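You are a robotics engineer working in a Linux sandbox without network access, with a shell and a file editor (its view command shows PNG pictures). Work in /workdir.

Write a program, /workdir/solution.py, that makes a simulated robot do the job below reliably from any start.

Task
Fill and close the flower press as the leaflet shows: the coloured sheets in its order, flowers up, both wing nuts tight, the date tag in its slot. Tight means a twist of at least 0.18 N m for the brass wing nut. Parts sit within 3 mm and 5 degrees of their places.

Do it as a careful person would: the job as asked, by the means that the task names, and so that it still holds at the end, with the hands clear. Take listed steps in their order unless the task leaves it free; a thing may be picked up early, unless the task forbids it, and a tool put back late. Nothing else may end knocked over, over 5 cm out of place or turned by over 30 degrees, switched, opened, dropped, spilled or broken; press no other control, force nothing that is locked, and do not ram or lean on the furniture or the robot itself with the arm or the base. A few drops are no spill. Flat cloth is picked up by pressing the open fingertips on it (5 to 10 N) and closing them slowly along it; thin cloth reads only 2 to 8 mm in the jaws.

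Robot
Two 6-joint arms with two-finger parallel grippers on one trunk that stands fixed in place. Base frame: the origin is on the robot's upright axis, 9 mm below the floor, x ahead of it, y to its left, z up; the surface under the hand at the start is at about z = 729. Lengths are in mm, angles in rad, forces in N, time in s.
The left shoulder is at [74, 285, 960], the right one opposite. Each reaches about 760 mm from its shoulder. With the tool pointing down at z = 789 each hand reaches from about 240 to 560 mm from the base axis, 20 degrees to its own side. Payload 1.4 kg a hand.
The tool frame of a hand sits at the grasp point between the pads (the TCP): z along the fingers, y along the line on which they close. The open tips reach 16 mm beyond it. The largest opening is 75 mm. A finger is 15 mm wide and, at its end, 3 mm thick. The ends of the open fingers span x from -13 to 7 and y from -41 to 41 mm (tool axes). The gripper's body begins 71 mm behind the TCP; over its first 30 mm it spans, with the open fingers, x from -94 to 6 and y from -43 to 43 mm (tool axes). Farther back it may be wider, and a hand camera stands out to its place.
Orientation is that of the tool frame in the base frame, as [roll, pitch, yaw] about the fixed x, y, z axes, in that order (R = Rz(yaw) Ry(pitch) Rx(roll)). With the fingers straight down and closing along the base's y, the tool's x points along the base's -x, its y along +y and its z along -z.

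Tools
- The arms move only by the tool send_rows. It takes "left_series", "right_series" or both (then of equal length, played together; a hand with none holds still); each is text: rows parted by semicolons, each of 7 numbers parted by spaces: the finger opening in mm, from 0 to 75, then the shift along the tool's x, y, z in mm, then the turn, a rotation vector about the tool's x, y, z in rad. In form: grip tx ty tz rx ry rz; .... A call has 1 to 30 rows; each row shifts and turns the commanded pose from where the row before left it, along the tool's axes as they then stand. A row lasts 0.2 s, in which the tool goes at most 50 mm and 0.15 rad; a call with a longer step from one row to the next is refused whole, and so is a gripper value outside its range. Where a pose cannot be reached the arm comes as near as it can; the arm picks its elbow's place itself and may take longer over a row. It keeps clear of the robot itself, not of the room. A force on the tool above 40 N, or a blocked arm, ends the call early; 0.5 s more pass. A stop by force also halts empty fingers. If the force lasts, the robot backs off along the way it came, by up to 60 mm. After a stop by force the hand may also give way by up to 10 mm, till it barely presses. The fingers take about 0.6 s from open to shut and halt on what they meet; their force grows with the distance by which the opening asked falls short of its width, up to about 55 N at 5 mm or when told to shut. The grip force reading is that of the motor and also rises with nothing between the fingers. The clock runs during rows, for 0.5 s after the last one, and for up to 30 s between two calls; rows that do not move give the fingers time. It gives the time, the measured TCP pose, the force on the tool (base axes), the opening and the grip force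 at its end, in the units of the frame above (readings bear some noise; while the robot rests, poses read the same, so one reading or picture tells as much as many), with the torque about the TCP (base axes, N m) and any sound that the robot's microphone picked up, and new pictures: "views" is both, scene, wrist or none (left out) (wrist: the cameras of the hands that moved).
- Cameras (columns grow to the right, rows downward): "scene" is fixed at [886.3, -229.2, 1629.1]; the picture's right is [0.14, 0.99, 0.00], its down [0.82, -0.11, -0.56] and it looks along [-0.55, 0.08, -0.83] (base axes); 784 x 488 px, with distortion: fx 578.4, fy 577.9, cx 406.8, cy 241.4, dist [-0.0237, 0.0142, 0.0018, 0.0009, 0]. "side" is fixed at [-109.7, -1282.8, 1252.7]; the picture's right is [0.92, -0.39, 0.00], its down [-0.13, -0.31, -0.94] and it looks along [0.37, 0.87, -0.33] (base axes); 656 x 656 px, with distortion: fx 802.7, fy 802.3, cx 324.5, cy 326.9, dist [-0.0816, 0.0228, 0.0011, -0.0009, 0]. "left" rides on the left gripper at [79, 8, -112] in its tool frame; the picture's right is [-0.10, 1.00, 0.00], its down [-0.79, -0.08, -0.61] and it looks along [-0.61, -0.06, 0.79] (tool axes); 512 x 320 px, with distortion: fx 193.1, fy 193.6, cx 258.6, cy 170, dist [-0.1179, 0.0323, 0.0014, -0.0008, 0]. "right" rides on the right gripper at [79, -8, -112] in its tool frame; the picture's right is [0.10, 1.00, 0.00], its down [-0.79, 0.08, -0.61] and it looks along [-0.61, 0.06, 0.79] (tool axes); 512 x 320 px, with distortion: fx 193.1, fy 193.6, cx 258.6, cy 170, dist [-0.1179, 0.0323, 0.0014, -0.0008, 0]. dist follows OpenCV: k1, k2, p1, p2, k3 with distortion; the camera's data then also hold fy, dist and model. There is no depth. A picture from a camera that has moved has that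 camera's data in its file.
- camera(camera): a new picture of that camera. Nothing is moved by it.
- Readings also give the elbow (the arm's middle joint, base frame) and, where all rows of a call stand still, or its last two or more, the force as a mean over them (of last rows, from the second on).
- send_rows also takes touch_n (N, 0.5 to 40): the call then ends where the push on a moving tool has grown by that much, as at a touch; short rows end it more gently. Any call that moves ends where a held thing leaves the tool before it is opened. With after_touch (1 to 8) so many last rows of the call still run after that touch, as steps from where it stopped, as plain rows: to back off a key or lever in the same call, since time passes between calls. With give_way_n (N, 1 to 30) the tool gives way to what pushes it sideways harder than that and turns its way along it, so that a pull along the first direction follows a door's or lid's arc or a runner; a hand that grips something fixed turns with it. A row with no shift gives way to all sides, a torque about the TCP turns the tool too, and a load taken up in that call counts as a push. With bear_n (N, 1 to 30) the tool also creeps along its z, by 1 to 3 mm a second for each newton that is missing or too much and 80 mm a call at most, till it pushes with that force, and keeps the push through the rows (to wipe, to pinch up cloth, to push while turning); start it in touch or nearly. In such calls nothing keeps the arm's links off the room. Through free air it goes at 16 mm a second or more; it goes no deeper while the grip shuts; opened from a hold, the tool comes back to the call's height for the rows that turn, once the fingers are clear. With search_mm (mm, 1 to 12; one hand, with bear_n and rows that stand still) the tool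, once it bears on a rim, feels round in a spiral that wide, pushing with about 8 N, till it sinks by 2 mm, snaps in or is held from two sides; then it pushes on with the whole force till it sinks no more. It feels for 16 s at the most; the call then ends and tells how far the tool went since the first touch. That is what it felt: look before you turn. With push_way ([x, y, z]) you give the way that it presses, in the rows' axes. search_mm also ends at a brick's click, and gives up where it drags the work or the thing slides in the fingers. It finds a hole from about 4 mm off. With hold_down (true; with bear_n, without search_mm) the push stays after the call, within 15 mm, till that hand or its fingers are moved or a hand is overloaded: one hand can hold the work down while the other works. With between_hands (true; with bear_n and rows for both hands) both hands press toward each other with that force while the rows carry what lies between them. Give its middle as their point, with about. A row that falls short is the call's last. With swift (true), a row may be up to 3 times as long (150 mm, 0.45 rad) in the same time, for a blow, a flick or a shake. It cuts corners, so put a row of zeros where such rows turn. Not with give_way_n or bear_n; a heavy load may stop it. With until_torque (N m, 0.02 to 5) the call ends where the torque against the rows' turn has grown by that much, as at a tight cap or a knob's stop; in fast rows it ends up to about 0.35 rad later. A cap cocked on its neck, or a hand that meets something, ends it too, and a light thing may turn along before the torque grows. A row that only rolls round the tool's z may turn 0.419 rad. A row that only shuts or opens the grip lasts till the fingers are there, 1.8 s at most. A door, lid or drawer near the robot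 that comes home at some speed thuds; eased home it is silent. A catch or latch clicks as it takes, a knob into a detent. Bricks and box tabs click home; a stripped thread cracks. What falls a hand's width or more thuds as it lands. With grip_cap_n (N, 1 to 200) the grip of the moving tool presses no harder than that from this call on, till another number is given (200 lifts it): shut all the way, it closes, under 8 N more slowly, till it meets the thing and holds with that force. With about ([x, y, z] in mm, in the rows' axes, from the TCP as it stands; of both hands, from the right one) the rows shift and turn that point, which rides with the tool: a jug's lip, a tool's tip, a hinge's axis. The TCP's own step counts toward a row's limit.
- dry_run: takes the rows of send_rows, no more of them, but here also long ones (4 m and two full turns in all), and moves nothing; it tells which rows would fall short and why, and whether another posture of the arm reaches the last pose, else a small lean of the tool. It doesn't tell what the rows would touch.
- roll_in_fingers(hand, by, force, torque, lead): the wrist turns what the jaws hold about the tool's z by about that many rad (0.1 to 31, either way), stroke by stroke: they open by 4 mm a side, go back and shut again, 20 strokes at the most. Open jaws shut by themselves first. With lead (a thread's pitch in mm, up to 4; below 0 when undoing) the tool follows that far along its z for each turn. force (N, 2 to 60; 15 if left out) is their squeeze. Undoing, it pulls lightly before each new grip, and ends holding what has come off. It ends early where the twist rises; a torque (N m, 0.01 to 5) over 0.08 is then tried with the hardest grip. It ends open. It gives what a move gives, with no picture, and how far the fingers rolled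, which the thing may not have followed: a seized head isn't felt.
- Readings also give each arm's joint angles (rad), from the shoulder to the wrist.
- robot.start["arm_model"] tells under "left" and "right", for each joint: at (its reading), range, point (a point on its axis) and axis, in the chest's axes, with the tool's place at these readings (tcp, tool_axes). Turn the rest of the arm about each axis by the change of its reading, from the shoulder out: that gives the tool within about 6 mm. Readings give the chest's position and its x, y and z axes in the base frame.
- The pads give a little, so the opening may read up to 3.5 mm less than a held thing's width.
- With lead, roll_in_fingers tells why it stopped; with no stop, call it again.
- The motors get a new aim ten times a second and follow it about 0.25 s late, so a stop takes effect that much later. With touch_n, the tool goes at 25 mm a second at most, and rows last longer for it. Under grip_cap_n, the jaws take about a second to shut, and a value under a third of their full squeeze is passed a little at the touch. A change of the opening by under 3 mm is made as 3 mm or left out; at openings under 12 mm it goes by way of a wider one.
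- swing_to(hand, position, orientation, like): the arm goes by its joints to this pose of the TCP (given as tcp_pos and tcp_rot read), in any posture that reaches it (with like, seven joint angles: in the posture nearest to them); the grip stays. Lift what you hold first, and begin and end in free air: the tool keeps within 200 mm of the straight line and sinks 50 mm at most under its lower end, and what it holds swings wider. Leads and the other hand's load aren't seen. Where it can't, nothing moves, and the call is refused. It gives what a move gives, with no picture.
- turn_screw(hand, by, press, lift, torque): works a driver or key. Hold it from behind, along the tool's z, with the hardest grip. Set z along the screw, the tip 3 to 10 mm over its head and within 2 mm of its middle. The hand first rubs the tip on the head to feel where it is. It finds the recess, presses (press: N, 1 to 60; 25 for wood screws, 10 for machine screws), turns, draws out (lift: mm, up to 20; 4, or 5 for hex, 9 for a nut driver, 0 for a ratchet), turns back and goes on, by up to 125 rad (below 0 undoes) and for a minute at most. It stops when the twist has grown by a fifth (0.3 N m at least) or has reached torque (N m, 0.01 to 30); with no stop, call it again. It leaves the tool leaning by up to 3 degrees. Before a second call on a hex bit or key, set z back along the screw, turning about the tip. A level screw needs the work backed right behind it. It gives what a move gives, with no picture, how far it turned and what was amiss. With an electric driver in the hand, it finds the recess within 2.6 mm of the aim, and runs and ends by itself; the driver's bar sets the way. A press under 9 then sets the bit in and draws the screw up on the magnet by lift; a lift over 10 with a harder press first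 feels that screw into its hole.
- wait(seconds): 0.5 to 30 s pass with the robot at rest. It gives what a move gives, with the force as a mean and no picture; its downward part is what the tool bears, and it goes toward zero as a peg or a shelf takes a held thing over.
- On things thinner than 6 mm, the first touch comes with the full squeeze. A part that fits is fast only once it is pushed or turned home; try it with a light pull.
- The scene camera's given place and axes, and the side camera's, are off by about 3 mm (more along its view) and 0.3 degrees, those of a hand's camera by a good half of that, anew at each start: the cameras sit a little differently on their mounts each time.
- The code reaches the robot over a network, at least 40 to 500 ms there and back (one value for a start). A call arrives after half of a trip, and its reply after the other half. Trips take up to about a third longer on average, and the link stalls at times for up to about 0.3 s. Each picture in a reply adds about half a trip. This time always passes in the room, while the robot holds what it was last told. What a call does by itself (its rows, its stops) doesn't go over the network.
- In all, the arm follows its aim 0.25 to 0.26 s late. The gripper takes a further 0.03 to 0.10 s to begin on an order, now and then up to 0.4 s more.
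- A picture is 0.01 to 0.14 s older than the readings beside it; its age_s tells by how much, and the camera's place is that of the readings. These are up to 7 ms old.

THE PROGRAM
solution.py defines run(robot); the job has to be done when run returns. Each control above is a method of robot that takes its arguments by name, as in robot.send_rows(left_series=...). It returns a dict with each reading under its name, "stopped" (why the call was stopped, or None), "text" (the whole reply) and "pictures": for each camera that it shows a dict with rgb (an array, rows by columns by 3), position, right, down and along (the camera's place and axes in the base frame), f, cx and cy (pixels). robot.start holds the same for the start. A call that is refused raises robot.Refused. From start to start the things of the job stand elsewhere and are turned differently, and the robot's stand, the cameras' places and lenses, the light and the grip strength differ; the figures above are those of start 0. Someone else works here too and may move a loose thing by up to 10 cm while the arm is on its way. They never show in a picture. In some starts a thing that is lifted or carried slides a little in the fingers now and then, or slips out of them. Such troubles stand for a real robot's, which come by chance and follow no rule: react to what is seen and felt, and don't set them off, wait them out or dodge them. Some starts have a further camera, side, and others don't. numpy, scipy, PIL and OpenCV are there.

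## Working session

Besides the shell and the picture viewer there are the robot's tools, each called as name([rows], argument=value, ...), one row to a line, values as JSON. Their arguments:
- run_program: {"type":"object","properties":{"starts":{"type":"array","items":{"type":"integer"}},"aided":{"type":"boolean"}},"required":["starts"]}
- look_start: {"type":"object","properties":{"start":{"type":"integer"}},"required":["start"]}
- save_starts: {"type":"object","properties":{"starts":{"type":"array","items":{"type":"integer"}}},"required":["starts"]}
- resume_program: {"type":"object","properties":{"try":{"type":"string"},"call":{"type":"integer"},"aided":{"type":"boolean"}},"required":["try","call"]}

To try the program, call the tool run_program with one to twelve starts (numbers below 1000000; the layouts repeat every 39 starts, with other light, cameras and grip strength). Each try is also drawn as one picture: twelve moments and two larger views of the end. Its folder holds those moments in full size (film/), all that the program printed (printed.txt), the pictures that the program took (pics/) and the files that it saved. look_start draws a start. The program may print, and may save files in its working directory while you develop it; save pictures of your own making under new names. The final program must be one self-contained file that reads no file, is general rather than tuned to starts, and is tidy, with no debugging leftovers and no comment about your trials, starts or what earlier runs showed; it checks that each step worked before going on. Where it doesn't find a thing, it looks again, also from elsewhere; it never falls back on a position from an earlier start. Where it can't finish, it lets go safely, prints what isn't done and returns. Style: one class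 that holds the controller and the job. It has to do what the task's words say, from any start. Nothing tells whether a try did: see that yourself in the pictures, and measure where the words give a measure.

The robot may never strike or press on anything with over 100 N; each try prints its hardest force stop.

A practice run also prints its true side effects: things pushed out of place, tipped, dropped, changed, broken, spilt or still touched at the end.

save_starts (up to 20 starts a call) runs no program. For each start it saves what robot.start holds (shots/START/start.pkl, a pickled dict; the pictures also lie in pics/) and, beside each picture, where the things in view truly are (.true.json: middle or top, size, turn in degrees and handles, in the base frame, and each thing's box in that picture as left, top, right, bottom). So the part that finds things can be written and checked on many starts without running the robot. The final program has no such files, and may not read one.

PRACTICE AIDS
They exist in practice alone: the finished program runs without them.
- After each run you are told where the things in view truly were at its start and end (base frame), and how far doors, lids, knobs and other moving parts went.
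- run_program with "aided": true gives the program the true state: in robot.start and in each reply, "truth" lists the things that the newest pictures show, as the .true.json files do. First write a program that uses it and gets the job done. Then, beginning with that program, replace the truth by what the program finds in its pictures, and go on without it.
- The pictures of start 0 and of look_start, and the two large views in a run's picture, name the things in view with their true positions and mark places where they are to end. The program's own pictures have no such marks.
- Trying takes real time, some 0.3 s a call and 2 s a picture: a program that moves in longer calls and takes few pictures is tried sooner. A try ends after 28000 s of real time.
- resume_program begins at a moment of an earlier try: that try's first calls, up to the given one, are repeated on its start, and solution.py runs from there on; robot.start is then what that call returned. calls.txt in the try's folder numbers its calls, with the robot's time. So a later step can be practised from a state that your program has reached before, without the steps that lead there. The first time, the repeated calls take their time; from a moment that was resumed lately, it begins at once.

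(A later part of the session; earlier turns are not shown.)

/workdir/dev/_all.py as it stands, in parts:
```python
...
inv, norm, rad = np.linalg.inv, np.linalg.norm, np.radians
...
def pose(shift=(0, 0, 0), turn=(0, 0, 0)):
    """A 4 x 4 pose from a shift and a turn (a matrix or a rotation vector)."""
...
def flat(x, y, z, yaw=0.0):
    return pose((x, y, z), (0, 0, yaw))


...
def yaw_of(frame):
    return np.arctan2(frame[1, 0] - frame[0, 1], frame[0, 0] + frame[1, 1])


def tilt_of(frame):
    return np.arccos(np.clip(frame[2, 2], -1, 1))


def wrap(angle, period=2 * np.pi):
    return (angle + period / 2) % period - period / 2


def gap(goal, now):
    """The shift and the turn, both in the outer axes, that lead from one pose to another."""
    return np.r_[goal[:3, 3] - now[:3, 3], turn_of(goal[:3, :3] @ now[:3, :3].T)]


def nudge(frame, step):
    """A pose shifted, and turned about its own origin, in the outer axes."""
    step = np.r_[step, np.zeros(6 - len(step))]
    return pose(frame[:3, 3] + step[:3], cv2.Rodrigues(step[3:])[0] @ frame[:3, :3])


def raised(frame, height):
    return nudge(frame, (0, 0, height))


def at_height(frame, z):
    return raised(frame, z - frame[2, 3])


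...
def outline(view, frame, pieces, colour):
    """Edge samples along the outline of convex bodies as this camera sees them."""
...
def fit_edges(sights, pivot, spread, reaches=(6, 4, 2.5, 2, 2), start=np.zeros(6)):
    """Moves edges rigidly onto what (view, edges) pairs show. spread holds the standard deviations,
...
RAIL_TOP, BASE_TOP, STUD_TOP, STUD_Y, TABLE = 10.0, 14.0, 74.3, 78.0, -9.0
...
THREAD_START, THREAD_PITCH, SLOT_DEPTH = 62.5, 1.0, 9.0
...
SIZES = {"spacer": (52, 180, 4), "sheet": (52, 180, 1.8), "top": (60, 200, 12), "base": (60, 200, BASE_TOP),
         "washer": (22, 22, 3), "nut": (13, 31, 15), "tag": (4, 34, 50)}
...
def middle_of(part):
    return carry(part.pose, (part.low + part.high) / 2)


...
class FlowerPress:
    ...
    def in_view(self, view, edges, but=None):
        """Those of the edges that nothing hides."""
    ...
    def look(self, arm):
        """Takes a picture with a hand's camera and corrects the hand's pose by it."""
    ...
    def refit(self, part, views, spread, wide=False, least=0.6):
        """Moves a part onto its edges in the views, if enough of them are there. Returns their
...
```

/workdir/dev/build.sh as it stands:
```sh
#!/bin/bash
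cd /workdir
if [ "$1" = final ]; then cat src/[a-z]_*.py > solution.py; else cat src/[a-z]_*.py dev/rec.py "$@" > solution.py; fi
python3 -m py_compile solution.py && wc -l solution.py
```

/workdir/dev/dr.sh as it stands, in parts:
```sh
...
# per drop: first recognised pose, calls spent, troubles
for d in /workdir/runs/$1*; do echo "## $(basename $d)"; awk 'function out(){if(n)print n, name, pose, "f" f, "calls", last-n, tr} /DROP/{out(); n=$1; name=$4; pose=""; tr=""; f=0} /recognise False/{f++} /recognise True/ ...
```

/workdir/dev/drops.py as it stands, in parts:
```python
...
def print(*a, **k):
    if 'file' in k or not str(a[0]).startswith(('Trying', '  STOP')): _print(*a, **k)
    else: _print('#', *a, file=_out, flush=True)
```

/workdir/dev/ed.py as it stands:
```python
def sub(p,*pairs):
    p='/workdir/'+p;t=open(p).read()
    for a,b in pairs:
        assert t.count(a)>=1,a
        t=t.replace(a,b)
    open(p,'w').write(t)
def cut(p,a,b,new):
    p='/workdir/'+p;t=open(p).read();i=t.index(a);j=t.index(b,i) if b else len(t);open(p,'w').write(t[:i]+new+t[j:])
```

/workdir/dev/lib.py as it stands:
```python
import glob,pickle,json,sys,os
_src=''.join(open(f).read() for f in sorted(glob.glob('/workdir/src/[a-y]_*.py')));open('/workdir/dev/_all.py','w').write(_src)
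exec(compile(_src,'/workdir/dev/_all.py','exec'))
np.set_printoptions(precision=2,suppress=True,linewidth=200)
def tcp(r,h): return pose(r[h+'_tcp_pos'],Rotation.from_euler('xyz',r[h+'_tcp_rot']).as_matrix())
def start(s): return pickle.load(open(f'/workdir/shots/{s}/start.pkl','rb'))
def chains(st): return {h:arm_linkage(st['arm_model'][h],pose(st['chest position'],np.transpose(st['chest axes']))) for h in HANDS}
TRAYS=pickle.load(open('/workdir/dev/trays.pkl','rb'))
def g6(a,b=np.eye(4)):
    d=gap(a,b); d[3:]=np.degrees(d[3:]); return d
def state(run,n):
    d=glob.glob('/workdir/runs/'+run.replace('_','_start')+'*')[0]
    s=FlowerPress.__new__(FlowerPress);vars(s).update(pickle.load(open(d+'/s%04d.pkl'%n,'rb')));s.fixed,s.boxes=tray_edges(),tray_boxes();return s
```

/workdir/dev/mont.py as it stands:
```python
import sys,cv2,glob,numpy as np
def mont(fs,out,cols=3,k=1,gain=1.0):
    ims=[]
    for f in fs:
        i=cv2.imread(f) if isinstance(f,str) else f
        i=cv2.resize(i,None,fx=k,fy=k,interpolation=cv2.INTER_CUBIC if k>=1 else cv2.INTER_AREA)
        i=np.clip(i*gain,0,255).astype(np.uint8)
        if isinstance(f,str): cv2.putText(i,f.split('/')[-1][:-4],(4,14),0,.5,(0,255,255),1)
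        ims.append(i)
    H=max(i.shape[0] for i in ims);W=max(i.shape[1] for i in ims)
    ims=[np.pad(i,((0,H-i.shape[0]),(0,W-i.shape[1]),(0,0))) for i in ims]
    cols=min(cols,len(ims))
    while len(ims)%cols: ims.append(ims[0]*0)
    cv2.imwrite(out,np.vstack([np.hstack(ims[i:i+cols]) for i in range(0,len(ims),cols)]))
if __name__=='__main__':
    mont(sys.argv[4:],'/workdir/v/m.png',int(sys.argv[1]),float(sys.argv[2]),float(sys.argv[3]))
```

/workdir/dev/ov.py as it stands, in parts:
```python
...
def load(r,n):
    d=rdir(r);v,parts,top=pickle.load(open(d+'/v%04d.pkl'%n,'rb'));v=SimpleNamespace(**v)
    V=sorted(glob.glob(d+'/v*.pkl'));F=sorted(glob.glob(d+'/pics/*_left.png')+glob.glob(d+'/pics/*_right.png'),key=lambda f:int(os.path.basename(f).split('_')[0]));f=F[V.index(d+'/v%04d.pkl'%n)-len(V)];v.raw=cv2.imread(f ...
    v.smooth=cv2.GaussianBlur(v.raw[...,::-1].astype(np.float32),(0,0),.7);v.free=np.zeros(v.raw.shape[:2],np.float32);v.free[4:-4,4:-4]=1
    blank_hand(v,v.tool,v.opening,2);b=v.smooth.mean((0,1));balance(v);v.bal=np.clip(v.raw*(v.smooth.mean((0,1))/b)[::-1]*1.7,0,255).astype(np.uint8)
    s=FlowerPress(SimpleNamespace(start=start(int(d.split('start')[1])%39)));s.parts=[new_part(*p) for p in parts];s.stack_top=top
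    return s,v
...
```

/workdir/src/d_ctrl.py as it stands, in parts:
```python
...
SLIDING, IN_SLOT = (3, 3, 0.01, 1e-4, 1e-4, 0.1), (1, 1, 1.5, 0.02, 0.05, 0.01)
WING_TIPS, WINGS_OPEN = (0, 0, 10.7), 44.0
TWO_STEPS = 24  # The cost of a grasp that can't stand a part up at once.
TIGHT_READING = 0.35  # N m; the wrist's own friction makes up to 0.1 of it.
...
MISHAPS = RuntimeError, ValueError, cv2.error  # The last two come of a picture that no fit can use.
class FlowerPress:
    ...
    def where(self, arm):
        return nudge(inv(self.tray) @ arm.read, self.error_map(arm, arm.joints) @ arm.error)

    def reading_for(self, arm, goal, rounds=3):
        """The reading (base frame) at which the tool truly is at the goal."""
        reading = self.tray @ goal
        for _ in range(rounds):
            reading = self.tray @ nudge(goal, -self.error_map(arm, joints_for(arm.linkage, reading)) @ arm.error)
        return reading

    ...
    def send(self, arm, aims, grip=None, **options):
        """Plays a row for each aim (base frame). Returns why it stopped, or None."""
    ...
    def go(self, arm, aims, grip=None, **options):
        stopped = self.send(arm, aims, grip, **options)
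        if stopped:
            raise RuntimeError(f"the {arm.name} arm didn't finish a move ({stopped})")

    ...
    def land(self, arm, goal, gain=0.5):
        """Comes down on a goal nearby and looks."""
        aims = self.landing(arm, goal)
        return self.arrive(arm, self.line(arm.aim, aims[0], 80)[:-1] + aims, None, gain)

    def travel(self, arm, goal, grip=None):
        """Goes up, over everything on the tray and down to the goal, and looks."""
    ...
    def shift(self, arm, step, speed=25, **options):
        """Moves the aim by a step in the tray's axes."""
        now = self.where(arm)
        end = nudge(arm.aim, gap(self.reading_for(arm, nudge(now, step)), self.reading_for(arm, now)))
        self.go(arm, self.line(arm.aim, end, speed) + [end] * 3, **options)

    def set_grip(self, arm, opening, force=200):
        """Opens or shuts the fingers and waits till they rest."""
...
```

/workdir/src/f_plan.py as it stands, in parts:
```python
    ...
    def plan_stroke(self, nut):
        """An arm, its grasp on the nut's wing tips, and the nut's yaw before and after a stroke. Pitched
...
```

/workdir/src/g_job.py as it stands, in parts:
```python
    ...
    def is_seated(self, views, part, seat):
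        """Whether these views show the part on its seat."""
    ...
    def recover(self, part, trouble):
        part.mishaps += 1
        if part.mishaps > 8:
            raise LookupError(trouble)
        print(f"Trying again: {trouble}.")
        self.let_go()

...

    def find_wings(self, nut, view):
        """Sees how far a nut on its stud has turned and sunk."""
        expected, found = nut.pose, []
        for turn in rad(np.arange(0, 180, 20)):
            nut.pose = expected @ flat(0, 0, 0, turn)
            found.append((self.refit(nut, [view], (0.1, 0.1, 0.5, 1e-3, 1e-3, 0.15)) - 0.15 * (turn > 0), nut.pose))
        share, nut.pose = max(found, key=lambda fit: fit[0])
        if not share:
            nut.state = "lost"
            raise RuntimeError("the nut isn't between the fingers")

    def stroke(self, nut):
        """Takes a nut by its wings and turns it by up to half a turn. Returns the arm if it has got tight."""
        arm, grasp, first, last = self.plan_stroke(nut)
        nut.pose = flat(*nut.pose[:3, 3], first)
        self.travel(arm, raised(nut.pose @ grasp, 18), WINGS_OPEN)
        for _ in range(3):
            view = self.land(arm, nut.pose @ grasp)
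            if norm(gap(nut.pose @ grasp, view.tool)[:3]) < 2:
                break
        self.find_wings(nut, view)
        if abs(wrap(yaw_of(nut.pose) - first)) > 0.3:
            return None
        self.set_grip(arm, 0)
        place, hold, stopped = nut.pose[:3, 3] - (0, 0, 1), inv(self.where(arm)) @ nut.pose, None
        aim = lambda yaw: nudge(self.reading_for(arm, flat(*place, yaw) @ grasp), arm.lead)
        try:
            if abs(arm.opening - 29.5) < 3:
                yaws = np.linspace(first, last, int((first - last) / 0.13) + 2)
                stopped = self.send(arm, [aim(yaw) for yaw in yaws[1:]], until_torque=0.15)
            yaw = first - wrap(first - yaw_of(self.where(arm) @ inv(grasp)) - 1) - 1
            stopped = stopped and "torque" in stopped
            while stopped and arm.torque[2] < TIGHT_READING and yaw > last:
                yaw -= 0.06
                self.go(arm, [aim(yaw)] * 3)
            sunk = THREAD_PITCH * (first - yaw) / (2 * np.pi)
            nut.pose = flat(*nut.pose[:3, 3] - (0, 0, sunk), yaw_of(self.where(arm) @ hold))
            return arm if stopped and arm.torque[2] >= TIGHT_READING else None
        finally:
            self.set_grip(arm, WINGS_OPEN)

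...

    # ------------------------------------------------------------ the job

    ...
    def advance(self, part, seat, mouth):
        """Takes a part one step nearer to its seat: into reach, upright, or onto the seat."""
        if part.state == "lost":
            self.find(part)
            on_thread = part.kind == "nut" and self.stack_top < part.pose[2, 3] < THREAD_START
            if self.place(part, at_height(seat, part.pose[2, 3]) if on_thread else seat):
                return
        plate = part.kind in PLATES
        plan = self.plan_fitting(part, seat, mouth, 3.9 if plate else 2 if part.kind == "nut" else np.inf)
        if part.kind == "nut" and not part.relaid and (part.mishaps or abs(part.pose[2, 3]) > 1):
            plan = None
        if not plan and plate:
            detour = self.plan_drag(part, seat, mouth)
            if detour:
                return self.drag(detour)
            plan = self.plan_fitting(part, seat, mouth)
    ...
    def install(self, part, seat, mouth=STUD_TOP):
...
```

View /workdir/v/m.png

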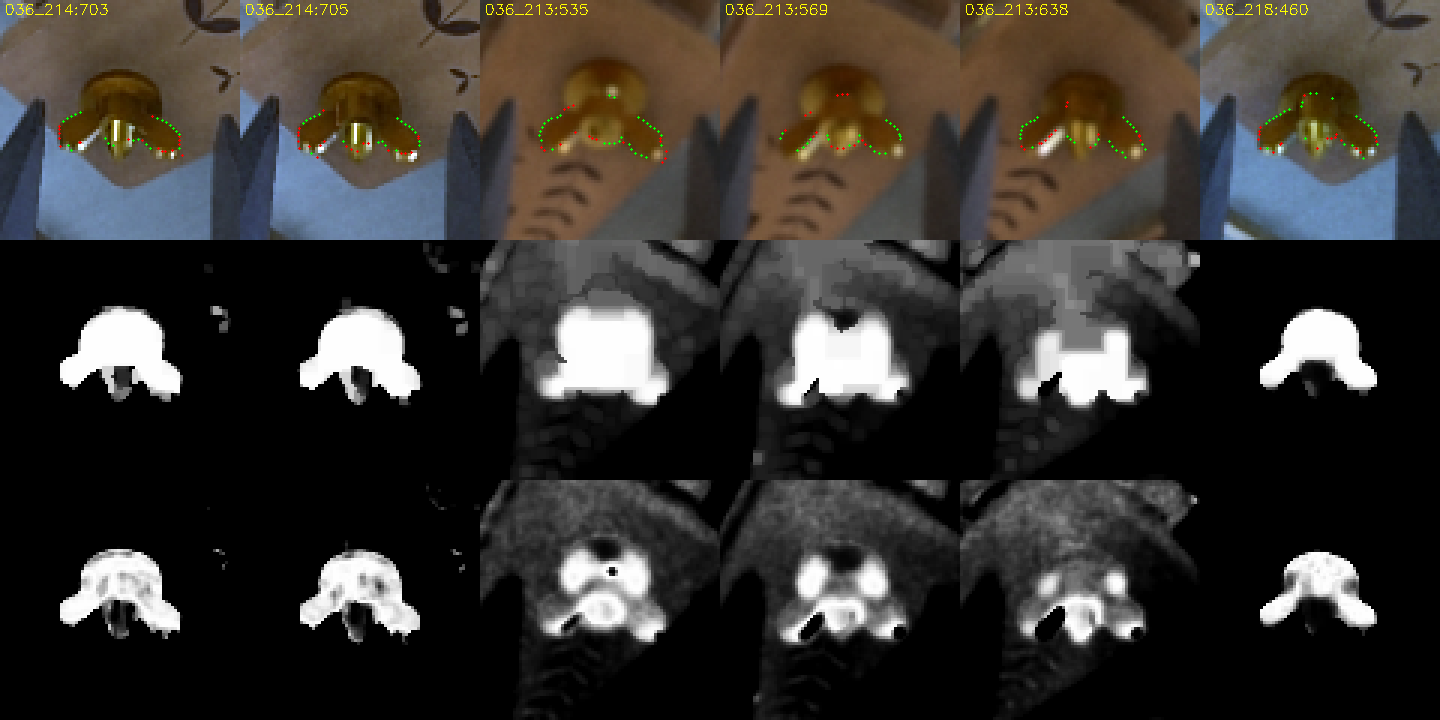

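```bash
cd /workdir/dev; cat > x2.py <<'E'
import glob,re,numpy as np
# total turn per nut
for d in sorted(glob.glob('/workdir/runs/03[1356]*')):
    out=[];tot=0;y0=None;n=0;ops=[]
    for l in open(d+'/dbg.txt'):
        if '=====' in l:
            if n: out.append('%.2f/%d'%(tot/360,n))
            tot=0;n=0;y0=None
        if ' wings [' in l: y0=float(l.split()[-1][:-1])
        if ' grip 0 ' in l and y0 is not None: ops.append(float(l.split()[4]))
        if 'pre-open' in l and y0 is not None:
            y1=float(l.split('[')[1].split()[3]);tot+=(y0-y1+30)%360-30;n+=1;y0=None
    print(d[-12:],out,ops and (min(ops),max(ops)))
E
python3 x2.py
cat > t_wings2.py <<'E'
from ov import *
R=[]
for d in sorted(glob.glob('/workdir/runs/03[356]*')):
    r=d.split('/')[-1].replace('start','');N=[int(l.split()[0]) for l in open(d+'/dbg.txt') if ' wings [' in l][::5]+[int(l.split()[0]) for l in open(d+'/dbg.txt') if '!! find_wings' in l]
    for n in N:
        s,v=load(r,n);p=min((p for p in s.parts if p.kind=='nut'),key=lambda p:norm(p.pose[:3,3]-v.tool[:3,3]));e=p.pose;row=[]
        for xy in (.1,.5):
            o=[]
            for t in rad(np.array((0,60,80,100,120))):
                p.pose=e@flat(0,0,0,t);s.refit(p,[v],(xy,xy,.5,1e-3,1e-3,.15));o.append((p.fit.share,p.fit.found))
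            o=np.array(o);row+=[o[0,0],o[1:,0].max(),o[0,1]/o[1:,1].max()]
        R.append(row)
        if row[3]<.45 or row[5]<1.25: print(r,n,np.round(row,2))
R=np.array(R);print(len(R));print(np.percentile(R,(0,3,10,50,90,100),axis=0))
E
time python3 t_wings2.py
```

```text
031_start118 [] []
031_start122 [] []
031_start127 [] []
031_start133 [] []
033_start156 ['6.02/13', '6.01/13', '0.02/1'] (29.1, 29.4)
033_start160 ['6.03/14', '6.00/21', '0.01/1'] (29.0, 29.4)
033_start169 ['6.04/13', '6.10/14', '0.01/1'] (29.3, 29.3)
033_start178 ['5.96/24', '6.04/13', '0.03/1'] (29.0, 29.4)
033_start182 ['6.05/13', '5.93/24', '0.01/1'] (29.0, 29.4)
033_start186 ['6.04/13', '6.05/13', '0.01/1'] (29.1, 29.4)
033_start187 ['6.23/13', '6.03/13', '0.00/1'] (29.0, 29.4)
033_start193 ['6.15/13', '6.06/14', '0.08/1'] (29.0, 29.4)
035_start198 ['6.04/13', '6.02/13', '0.03/1'] (29.4, 29.4)
035_start201 ['6.04/13', '6.22/14', '0.01/1'] (28.7, 29.4)
035_start202 ['6.08/13', '6.05/13', '0.01/1'] (29.2, 29.4)
035_start204 ['6.03/13', '6.03/13', '0.00/1'] (29.3, 29.3)
035_start206 ['6.05/13', '6.03/13', '0.02/1'] (29.2, 29.2)
035_start207 ['6.04/13'] (29.3, 29.4)
035_start209 ['6.04/14', '6.03/13', '0.02/1'] (29.2, 29.4)
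035_start210 ['6.04/13', '6.06/13', '0.02/1'] (29.3, 29.5)
036_start212 ['6.08/13', '6.06/13', '0.01/1'] (28.9, 29.4)
036_start213 ['6.04/13', '1.94/4', '3.42/7'] (29.0, 29.4)
036_start214 ['6.05/13', '6.05/13'] (29.1, 29.4)
036_start215 ['6.06/13', '6.04/13', '0.19/2'] (28.7, 29.4)
036_start216 ['6.03/14', '6.04/13', '0.01/1'] (29.2, 29.4)
036_start218 ['5.14/11', '0.89/2', '6.06/13', '0.01/1'] (29.0, 29.3)
036_start219 ['6.05/13', '6.05/13', '0.04/1'] (29.2, 29.4)
036_start246 ['6.02/13', '6.06/13', '0.03/1'] (29.4, 29.4)
035_201 589 [0.44 0.22 2.47 0.44 0.24 2.27]
035_207 388 [0.   0.06 0.   0.   0.06 0.  ]
035_207 438 [0.03 0.21 0.19 0.03 0.21 0.18]
035_207 484 [0.09 0.28 0.42 0.11 0.25 0.56]
036_213 569 [0.35 0.39 1.07 0.4  0.46 1.03]
036_213 638 [0.32 0.29 1.31 0.4  0.31 1.53]
036_213 658 [0.34 0.24 1.76 0.29 0.29 1.28]
036_213 678 [0.19 0.22 1.07 0.23 0.24 1.15]
036_218 495 [0.34 0.2  2.09 0.39 0.28 1.73]
154
[[0.   0.06 0.   0.   0.06 0.  ]
 [0.33 0.23 1.21 0.35 0.24 1.23]
 [0.51 0.29 1.61 0.54 0.29 1.63]
 [0.69 0.38 2.11 0.71 0.41 2.02]
 [0.77 0.49 2.74 0.79 0.51 2.68]
 [0.91 0.57 3.55 0.94 0.61 4.07]]
real	0m25.519s
user	0m25.094s
sys	0m0.533s
```

```bash
cd /workdir/dev; cat ed.py; cat > /tmp/e.py <<'E'
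from ed import *
cut('src/g_job.py','    def find_wings(self','    # ------------------------------------------------------------ the job','''    def find_wings(self, nut, view):
        """Sees how a nut on its stud is turned; in doubt, it is as expected."""
        found = []
        for turn in rad(np.arange(0, 180, 20)):
            edges = self.in_view(view, outline(view, nut.pose @ flat(0, 0, 0, turn), nut.pieces, nut.colour), nut)
            fit = fit_edges([(view, edges)], middle_of(nut), (0.5, 0.5, 0.7, 1e-3, 1e-3, 0.15), (5, 3.5, 2.5, 2))
            found.append((fit.found * (0.75 if turn else 1), turn + fit.step[5]))
        nut.pose = nut.pose @ flat(0, 0, 0, max(found)[1])

    def stroke(self, nut, lowest):
        """Takes a nut by its wings and turns it by up to half a turn. Returns the arm if it has got tight."""
        arm, grasp, first, last = self.plan_stroke(nut)
        nut.pose = flat(*nut.pose[:3, 3], first)
        self.travel(arm, raised(nut.pose @ grasp, 18), WINGS_OPEN)
        for _ in range(3):
            view = self.land(arm, nut.pose @ grasp)
            if norm(gap(nut.pose @ grasp, view.tool)[:3]) < 2:
                break
        self.find_wings(nut, view)
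        if abs(wrap(yaw_of(nut.pose) - first, np.pi)) > 0.3:
            return None
        self.set_grip(arm, 0)
        place, hold = nut.pose[:3, 3] - (0, 0, 1), inv(self.where(arm)) @ nut.pose
        aim = lambda yaw: nudge(self.reading_for(arm, flat(*place, yaw) @ grasp), arm.lead)
        try:
            if abs(arm.opening - WINGS_HELD) > 3:
                nut.state = "lost"
                raise RuntimeError("the fingers didn't close on the nut's wings")
            yaws = np.linspace(first, last, int((first - last) / 0.13) + 2)
            stopped = "torque" in (self.send(arm, [aim(yaw) for yaw in yaws[1:]], until_torque=0.15) or "")
            yaw = first - wrap(first - yaw_of(self.where(arm) @ inv(grasp)) - 1) - 1
            sunk = min(THREAD_PITCH * (first - yaw) / (2 * np.pi), nut.pose[2, 3] - lowest)
            while stopped and arm.torque[2] < TIGHT_READING and yaw > last:
                yaw -= 0.06
                self.go(arm, [aim(yaw)] * 3)
            nut.pose = flat(*nut.pose[:3, 3] - (0, 0, sunk), yaw_of(self.where(arm) @ hold))
            return arm if stopped and arm.torque[2] >= TIGHT_READING else None
        finally:
            self.set_grip(arm, WINGS_OPEN)

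    def tighten(self, nut):
        """Screws a nut down stroke by stroke till it bears the twist; its turns or a picture have to
        show that it then sits on its washer."""
        stud, lowest = flat(0, np.sign(nut.pose[1, 3]) * STUD_Y, THREAD_START), self.stack_top + SIZES["washer"][2]
        for _ in range(70):
            self.install(nut, stud)
            try:
                arm = self.stroke(nut, lowest)
                if arm:
                    self.shift(arm, (0, 0, 20), 60)
                    if nut.pose[2, 3] < lowest + 1 or self.is_seated([self.look(arm)], nut, at_height(nut.pose, lowest)):
                        return
                    raise RuntimeError("the nut binds above its washer")
            except MISHAPS as trouble:
                self.recover(nut, trouble)
        raise LookupError("the nut doesn't get tight")

''')
sub('src/g_job.py',('''            on_thread = part.kind == "nut" and self.stack_top < part.pose[2, 3] < THREAD_START
            if self.place(part, at_height(seat, part.pose[2, 3]) if on_thread else seat):
                return
''','''            off = gap(part.pose, seat)
            if part.kind == "nut" and norm(off[:2]) < 8 and off[2] < 3.5 and tilt_of(part.pose) < 0.7:
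                # So near the stud it can only be on the thread, and to lift it would lift the press.
                part.pose = seat = flat(*seat[:3, 3] + (0, 0, np.clip(off[2], -6, 0)), yaw_of(part.pose))
            if self.place(part, seat):
                return
'''))
sub('src/d_ctrl.py',('WING_TIPS, WINGS_OPEN = (0, 0, 10.7), 44.0','WING_TIPS, WINGS_HELD, WINGS_OPEN = (0, 0, 10.7), 29.5, 44.0'))
E
PYTHONPATH=. python3 /tmp/e.py; cat ../src/f_plan.py
```

```text
def sub(p,*pairs):
    p='/workdir/'+p;t=open(p).read()
    for a,b in pairs:
        assert t.count(a)>=1,a
        t=t.replace(a,b)
    open(p,'w').write(t)
def cut(p,a,b,new):
    p='/workdir/'+p;t=open(p).read();i=t.index(a);j=t.index(b,i) if b else len(t);open(p,'w').write(t[:i]+new+t[j:])

    # ------------------------------------------------------------ planning

    @staticmethod
    def holds(part, rough):
        """Where a part can be held: cost, point, closing line, width, depths of the fingertips under
        the point, and the depth at which they are flush with the part's underside."""
        x_axis, y_axis, z_axis = part.pose[:3, :3].T
        half = part.high[2] / 2
        if part.kind in PLATES:
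            holds = [(abs(y) / 30, (0, y, half), x_axis, 2 * part.high[0], (half + 5, half + 3, half), half)
                     for y in (0, 30, -30, 69, -69)]
        elif part.kind == "washer":
            holds = [(0, (0, 0, half), x_axis * np.cos(a) + y_axis * np.sin(a), 22, (4.5, half), half)
                     for a in rad(np.arange(0, 180, 30))] + [(6, (0, 0, half), z_axis, 3, (2,), None)] * rough
        elif part.kind == "tag":
            holds = [(0, (0, 0, 40), x_axis, 4, (10,), None), (3, (0, 0, 34), y_axis, 34, (8, 2), 2)]
        else:
            flush = carry(part.pose, WING_TIPS)[2] - corners_of(part)[:, 2].min()
            holds = [(0, WING_TIPS, y_axis, 30.3, (7.5, 5, 3.5) if flush > 7 else (flush,), flush)]
            holds += [(1, (0, 0, 4.5), x_axis, 11.5, (3.5, 2, 0.5), None), (2, (0, 0, 4.5), z_axis, 9, (4.5, 3, 1.5), None),
                      (5, (0, 12, 11), x_axis, 2, (2.5, 1), None), (5, (0, -12, 11), x_axis, 2, (2.5, 1), None)] * rough
        return [(cost, carry(part.pose, point), *rest) for cost, point, *rest in holds]

    @staticmethod
    def attitudes(axis, slack):
        """Attitudes of the hand whose closing line is along an axis, or off it by multiples of the
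        slack: (cost, yaw, pitch, lean), and the yaw and the lean that match the axis."""
        yaw, slope = np.arctan2(-axis[0], axis[1]), -np.arcsin(np.clip(axis[2], -1, 1))
        leans = [(4 * abs(k), slope + k * rad(0.75 * slack or 4.5)) for k in range(-2, 3) if abs(slope) < 0.7]
        leans += [(0.5, 0.0)] if 0.1 < abs(slope) < max(0.4, rad(2.2 * slack)) else []
        for pitch, (cost, lean), k in product((0, 12, -12, 24, -24, 34, -33, 44), leans, range(-2, 3) if slack else (0,)):
            yield (cost + (pitch / 20) ** 2 + 4 * lean ** 2 + 1.5 * k ** 2, yaw + k * rad(slack), rad(pitch), lean), yaw, slope

    def grasps(self, part, most, rough):
        """Ways to take a part up to a cost, the handiest first, and shuffled the more the oftener it
        went wrong. Rough ones serve to lay it elsewhere: the fingers may turn it as they shut."""
        found = []
        for (cost, point, axis, width, unders, flush), side in product(self.holds(part, rough), (1, -1)):
            for (extra, *turn), yaw, slope in self.attitudes(side * axis, rough * (15 if width < 20 else 5)):
                settled = (yaw, turn[1], slope) if width < 20 else turn  # The fingers straighten what is thin.
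                if rough:
                    tilt = self.resting(part, inv(hand_down(point, *settled)) @ part.pose)[1]
                    extra += 8 * tilt if tilt < 0.7 and (unders[0] != flush or turn[1] < 0) else TWO_STEPS
                for k, play, aside in product(range(len(unders)), (14, 8), (0, 2.5, -2.5) if rough else (0,)):
                    found.append((cost + extra + 1.5 * k + (14 - play) / 2 + abs(aside),
                                  point, tuple(turn), settled, unders[k], aside, width, play, unders[k] == flush))
        found = [(cost + self.random.uniform(0, part.mishaps), *rest) for cost, *rest in found if cost <= most]
        for cost, point, turn, settled, under, aside, width, play, flush in sorted(found, key=lambda grasp: grasp[0]):
            tool, held = (grip_pose(point, *angles, under) @ pose((aside, 0, 0)) for angles in (turn, settled))
            yield SimpleNamespace(
                part=part, grasp=inv(part.pose) @ tool, hold=inv(held) @ part.pose, turn=turn, rough=rough,
                cost=cost, width=width, opening=min(width + play, 75), flush=flush, press=2 * (flush and under < 4.5))

    def can_work(self, arm, tool, opening):
        return (self.margin(arm, tool, opening) > 0.06 and self.margin(arm, raised(tool, 22), opening) > 0.04
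                and self.way_out(arm, tool, opening) is not None)

    def picks(self, part, most=np.inf, rough=False):
        """The grasps up to a cost that a hand has room and reach for, as the part lies."""
        arms = sorted(self.arms, key=lambda arm: norm(self.shoulder(arm) - part.pose[:3, 3]))
        done = set()
        for plan in self.grasps(part, most, rough):
            tool = part.pose @ plan.grasp
            for arm in arms:
                if (arm.name, plan.turn) in done:
                    continue
                if self.margin(arm, tool, plan.opening) > 0.06:
                    if not all(self.clear(raised(tool, 2 * plan.flush), gape, part) for gape in (plan.opening, plan.width)):
                        break
                    if self.can_work(arm, tool, plan.opening):
                        yield SimpleNamespace(arm=arm, **vars(plan))
                if rough:
                    done.add((arm.name, plan.turn))

    def plan_fitting(self, part, seat, mouth, most=np.inf):
        """A pick with which the same hand can bring the part down over its seat from the height
        of the mouth, or None."""
        if part.kind == "nut" and tilt_of(part.pose) > 0.1:
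            return None
        if part.kind in ("washer", "nut"):
            turns = [flat(0, 0, 0, yaw) for yaw in rad(np.arange(0, 360, 30))]
        else:
            turns = [flat(0, 0, 0, yaw) for yaw in ((0, np.pi) if part.kind == "spacer" or tilt_of(part.pose) > 1 else (0,))]
        if part.kind in ("sheet", "spacer") and most == np.inf:
            turns += [pose(turn=(0, lean, 0)) for lean in (-0.08, 0.08)]
        found = []
        for plan in self.picks(part, most):
            if any(other.cost <= plan.cost for other in found):
                break
            tools = [at_height(seat, mouth) @ turn @ inv(plan.hold) for turn in turns]
            ease = lambda tool: (min(self.margin(plan.arm, tool, plan.opening), 0.3) - 5 * tilt_of(tool @ plan.hold)
                                 - 0.05 * norm(gap(tool, part.pose @ plan.grasp)[3:]))
            for tool in sorted(tools, key=ease, reverse=True):
                if self.can_work(plan.arm, tool, plan.opening) and self.clear(raised(tool, -11), plan.opening, part):
                    plan.over = tool @ plan.hold
                    plan.cost += 25 * max(0.14 - self.margin(plan.arm, tool, plan.opening), 0)
                    found.append(plan)
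                    break
        return min(found, key=lambda plan: plan.cost, default=None)

    @contextmanager
    def supposing(self, part, frame):
        before, part.pose = part.pose, frame
        try:
            yield
        finally:
            part.pose = before

    def free_spots(self, arm, part):
        """Bare places on the tray, or on the rails for a plate; those in easy reach first."""
        if part.kind in PLATES:
            spots, around = product(range(-123, 148, 30), (RACK_Y, -RACK_Y), (RAIL_TOP,)), ((-40, -95, 3), (40, 95, 3))
        else:
            spots = product(range(-130, 131, 50), np.outer((RACK_Y, 150, 115), (1, -1)).flat, (0,))
            around = (-28, -28, 7), (28, 28, 12)
        spots = [spot for spot in np.array(list(spots), float) if self.room(spot + box_points(*around, 4), part).min() > 2]
        return sorted(spots, key=lambda spot: abs(norm((spot - self.shoulder(arm))[:2]) - 340) - 0.2 * arm.side * spot[1])[:3]

    @staticmethod
    def resting(part, hold):
        """The hand's pitch at which a part so held is the most upright and level (the tag: the
        flattest), and by how much it is off then."""
        pitches = rad(np.arange(-34, 47, 2))
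        ups = -np.c_[np.sin(pitches), 0 * pitches, np.cos(pitches)] @ hold[:3, :3]
        tilts = np.arccos(np.clip(abs(ups[:, 0]) if part.kind == "tag" else ups[:, 2], -1, 1))
        best = np.argmin(tilts + 0.5 * abs(ups[:, 1]) + 0.1 * abs(pitches))
        return pitches[best], tilts[best]

    def plan_relay(self, part, seat, mouth, most=np.inf):
        """A pick and a pose in easy reach from which the part can then be fitted, or else be stood
        up next; or None."""
        for plan in islice(self.picks(part, most, rough=True), 8):
            pitch, tilt = self.resting(part, plan.hold)
            turns = [hand_down((0, 0, 0), rad(yaw), pitch) @ plan.hold for yaw in (0, 30, -30, 60, -60, 90, -90)]
            if part.kind in PLATES:
                turns = [nudge(turns[0], (0, 0, 0, 0, 0, yaw - yaw_of(turns[0]))) for yaw in (0, np.pi)]
            for spot, turn in product(self.free_spots(plan.arm, part), turns):
                frame = pose(spot, turn[:3, :3]) @ pose(-(part.low + part.high) / 2)
                plan.over = raised(frame, spot[2] + 1.5 - corners_of(part, frame)[:, 2].min())
                tool = plan.over @ inv(plan.hold)
                if self.can_work(plan.arm, tool, plan.opening) and self.clear(tool, plan.opening, part):
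                    if tilt > 0.7 and part.kind in ("nut", "washer"):
                        hinge = np.cross((0, 0, 1), frame[:3, 2])
                        frame = nudge(frame, np.r_[0, 0, 0, hinge * max(1.66 - tilt, 0) / max(norm(hinge), 0.1)])
                    with self.supposing(part, raised(frame, spot[2] - corners_of(part, frame)[:, 2].min())):
                        if self.plan_fitting(part, seat, mouth) if part.kind == "tag" and tilt < 0.2 else (
                                tilt < 0.7 or part.kind != "nut" or self.plan_relay(part, seat, mouth, TWO_STEPS / 2)):
                            return plan
        return None

    def drag_length(self, part, way, seat, mouth):
        """How far a plate is to slide along its rails to be easy to take, or else can slide."""
        ahead = box_points((0, part.low[1], 1), (10 + part.high[2] / 2, part.high[1], 1), 4) * (way, 1, 1)
        length = 0
        while length < 220:
            frame = nudge(part.pose, (way * (length + 4), 0))
            level = flat(*frame[:3, 3], wrap(yaw_of(frame), np.pi))
            if self.room(carry(level, ahead + (way * part.high[0], 0, 0)), part).min() < 0.5 or not self.borne(part, frame, 8 * way):
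                break
            length += 4
            with self.supposing(part, nudge(frame, (-12 * way, 0))):
                if length % 20 == 0 and self.plan_fitting(part, seat, mouth, 2):
                    break
        return length

    def borne(self, part, frame, x):
        """Whether a plate at this pose has a support on both sides, so far ahead of its middle."""
        line = carry(nudge(frame, (x, 0)), box_points((0, part.low[1], 0), (0, part.high[1], 0), 4))
        return all(half.min() < 1 for half in np.array_split(self.room(line, part), 2))

    def plan_slide(self, part, way, length):
        """How the shut fingers can slide a part along a level way, or None. They hook behind a plate's
        edge or else rest on the part's face, which takes it along only a short way."""
        face = middle_of(part) + (0, 0, min(SIZES[part.kind]) / 2)
        sideways = [(tilt, side * roll) for roll, tilt, side in product((90, 82), (15, 30, 40, 46, 52), (1, -1))]
        slants = [(True, *slant) for slant in sideways if part.kind in PLATES and abs(way[0]) > 0.99]
        slants += [(False, *slant) for slant in [(30, 0), (-24, 0), (-34, 0), (0, 90)] + sideways]
        for (hooked, tilt, roll), arm in product(slants, self.arms):
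            if hooked:
                behind = part.high[0] / max(abs(part.pose[0, 0]), 0.3) + 3 + 4 * np.tan(rad(tilt + 11))
                point, yaw, slide, slack = face - way * behind - (0, 0, 4), 0, length, 2
            else:
                yaw = np.arctan2(*(face - self.shoulder(arm))[1::-1])
                point, slide, slack = face + way * 15 * (part.kind in PLATES), min(length, 24), 6
            tool = hand_down(point, yaw, rad(tilt)) @ pose(turn=(0, 0, rad(roll)))
            points = carry(tool, hand_points(0)[0])
            tool = nudge(tool, point - points[points[:, 2] < points[:, 2].min() + 0.1].mean(0))
            step = way * (slide + slack)
            if all(self.can_work(arm, t, 0) and self.clear(raised(t, 2 * (not hooked)), 0, part) for t in (tool, nudge(tool, step))):
                return SimpleNamespace(arm=arm, part=part, grasp=inv(part.pose) @ tool, opening=0, press=3 * (not hooked),
                                       step=step, over=nudge(part.pose, way * slide))
        return None

    def plan_drag(self, part, seat, mouth):
        """A slide that brings a plate into easy reach, or None."""
        way = 1 if carry(self.tray, part.pose[:3, 3])[0] < BEAM[1, 0] + 120 else -1
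        most = self.drag_length(part, way, seat, mouth)
        slides = (self.plan_slide(part, np.array([way, 0, 0]), length) for length in (most, most / 2) if length >= 8)
        return next(filter(None, slides), None)

    def plan_freeing(self, part):
        """A slide toward the nearest place where a hand has room and reach for a part, or None."""
        for length, angle in product((12, 24, 48, 96), rad([180, 0, 90, 270, 135, 225, 45, 315])):
            way = np.array([np.cos(angle), np.sin(angle), 0])
            frames = [nudge(part.pose, way * k) for k in range(6, length + 1, 6)]
            if all(self.room(carry(raised(frame, 1.5), part.skin), part).min() > 0 for frame in frames):
                with self.supposing(part, frames[-1]):
                    free = next(self.picks(part), None)
                plan = free and self.plan_slide(part, way, length)
                if plan:
                    return plan
        return None

    def plan_stroke(self, nut):
        """An arm, its grasp on the nut's wing tips, and the nut's yaw before and after a stroke. Pitched
        by 12 degrees, the wrist stays over the stud; where that is too far out, the hand leans and
        makes shorter strokes."""
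        found = []
        for arm, pitch, lean, twin in product(self.arms, (12, 24, 34, 44), (0, 6, -6, 12, -12, 18, -18), (-1, 0, 1)):
            grasp = grip_pose(WING_TIPS, 0, rad(pitch), rad(lean), 7.5 - abs(lean) / 6)
            yaws = wrap(yaw_of(nut.pose), np.pi) + twin * np.pi - rad(np.arange(0, 181, 10))
            reaches = lambda tool: min(self.margin(arm, raised(tool, z), WINGS_OPEN) for z in (0, 20)) > 0.04
            tools = list(takewhile(reaches, (flat(*nut.pose[:3, 3], yaw) @ grasp for yaw in yaws)))
            if len(tools) > 2:
                merit = np.log(len(tools) - 1) - (pitch - 12) / 60 - (lean / 16) ** 2 - abs(lean) / 40 - arm.parked / 2
                found.append((merit, tools, arm, grasp, yaws[0], yaws[len(tools) - 1]))
        for _, tools, arm, *stroke in sorted(found, key=lambda plan: -plan[0]):
            if all(self.clear(tool, WINGS_OPEN, nut) and self.way_out(arm, tool, WINGS_OPEN) for tool in tools):
                return arm, *stroke
        raise RuntimeError("no hand can turn the nut")
```

```bash
cd /workdir/dev; cat > t_wings2.py <<'E'
from ov import *
R=[]
for d in sorted(glob.glob('/workdir/runs/03[356]*')):
    if '207' in d: continue
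    r=d.split('/')[-1].replace('start','');N=[(int(l.split()[0]),float(l.split()[-1][:-1])) for l in open(d+'/dbg.txt') if ' wings [' in l][::5]+[(int(l.split()[0]),None) for l in open(d+'/dbg.txt') if '!! find_wings' in l]
    for n,y in N:
        s,v=load(r,n);p=min((p for p in s.parts if p.kind=='nut'),key=lambda p:norm(p.pose[:3,3]-v.tool[:3,3]));e=p.pose;row=[];y=np.degrees(yaw_of(e)) if y is None else y
        for t in (0,35,90):
            p.pose=e@flat(0,0,0,rad(t));s.find_wings(p,v);row.append(abs(wrap(np.degrees(yaw_of(p.pose))-y,180)))
        R.append(row)
        if max(row)>8: print(r,n,np.round(row))
R=np.array(R);print(len(R));print(np.percentile(R,(50,90,97,100),axis=0))
E
python3 t_wings2.py; cd ..; dev/build.sh dev/hook.py dev/drops.py
```

```text
033_156 416 [ 1. 13.  5.]
033_160 712 [7. 9. 8.]
033_178 517 [ 2. 10.  2.]
033_182 896 [1. 8. 1.]
035_201 545 [7. 8. 8.]
035_209 658 [ 0.  0. 81.]
036_213 569 [ 2. 19.  9.]
036_213 658 [ 5. 12. 21.]
036_213 678 [ 2.  1. 39.]
036_218 404 [ 9. 15. 11.]
036_218 450 [ 1.  1. 10.]
036_218 460 [4. 3. 9.]
036_218 495 [ 6. 10. 10.]
151
[[ 0.97  0.99  1.02]
 [ 3.33  5.12  5.02]
 [ 5.68  9.63  9.81]
 [ 9.19 18.92 80.78]]
1930 solution.py
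```

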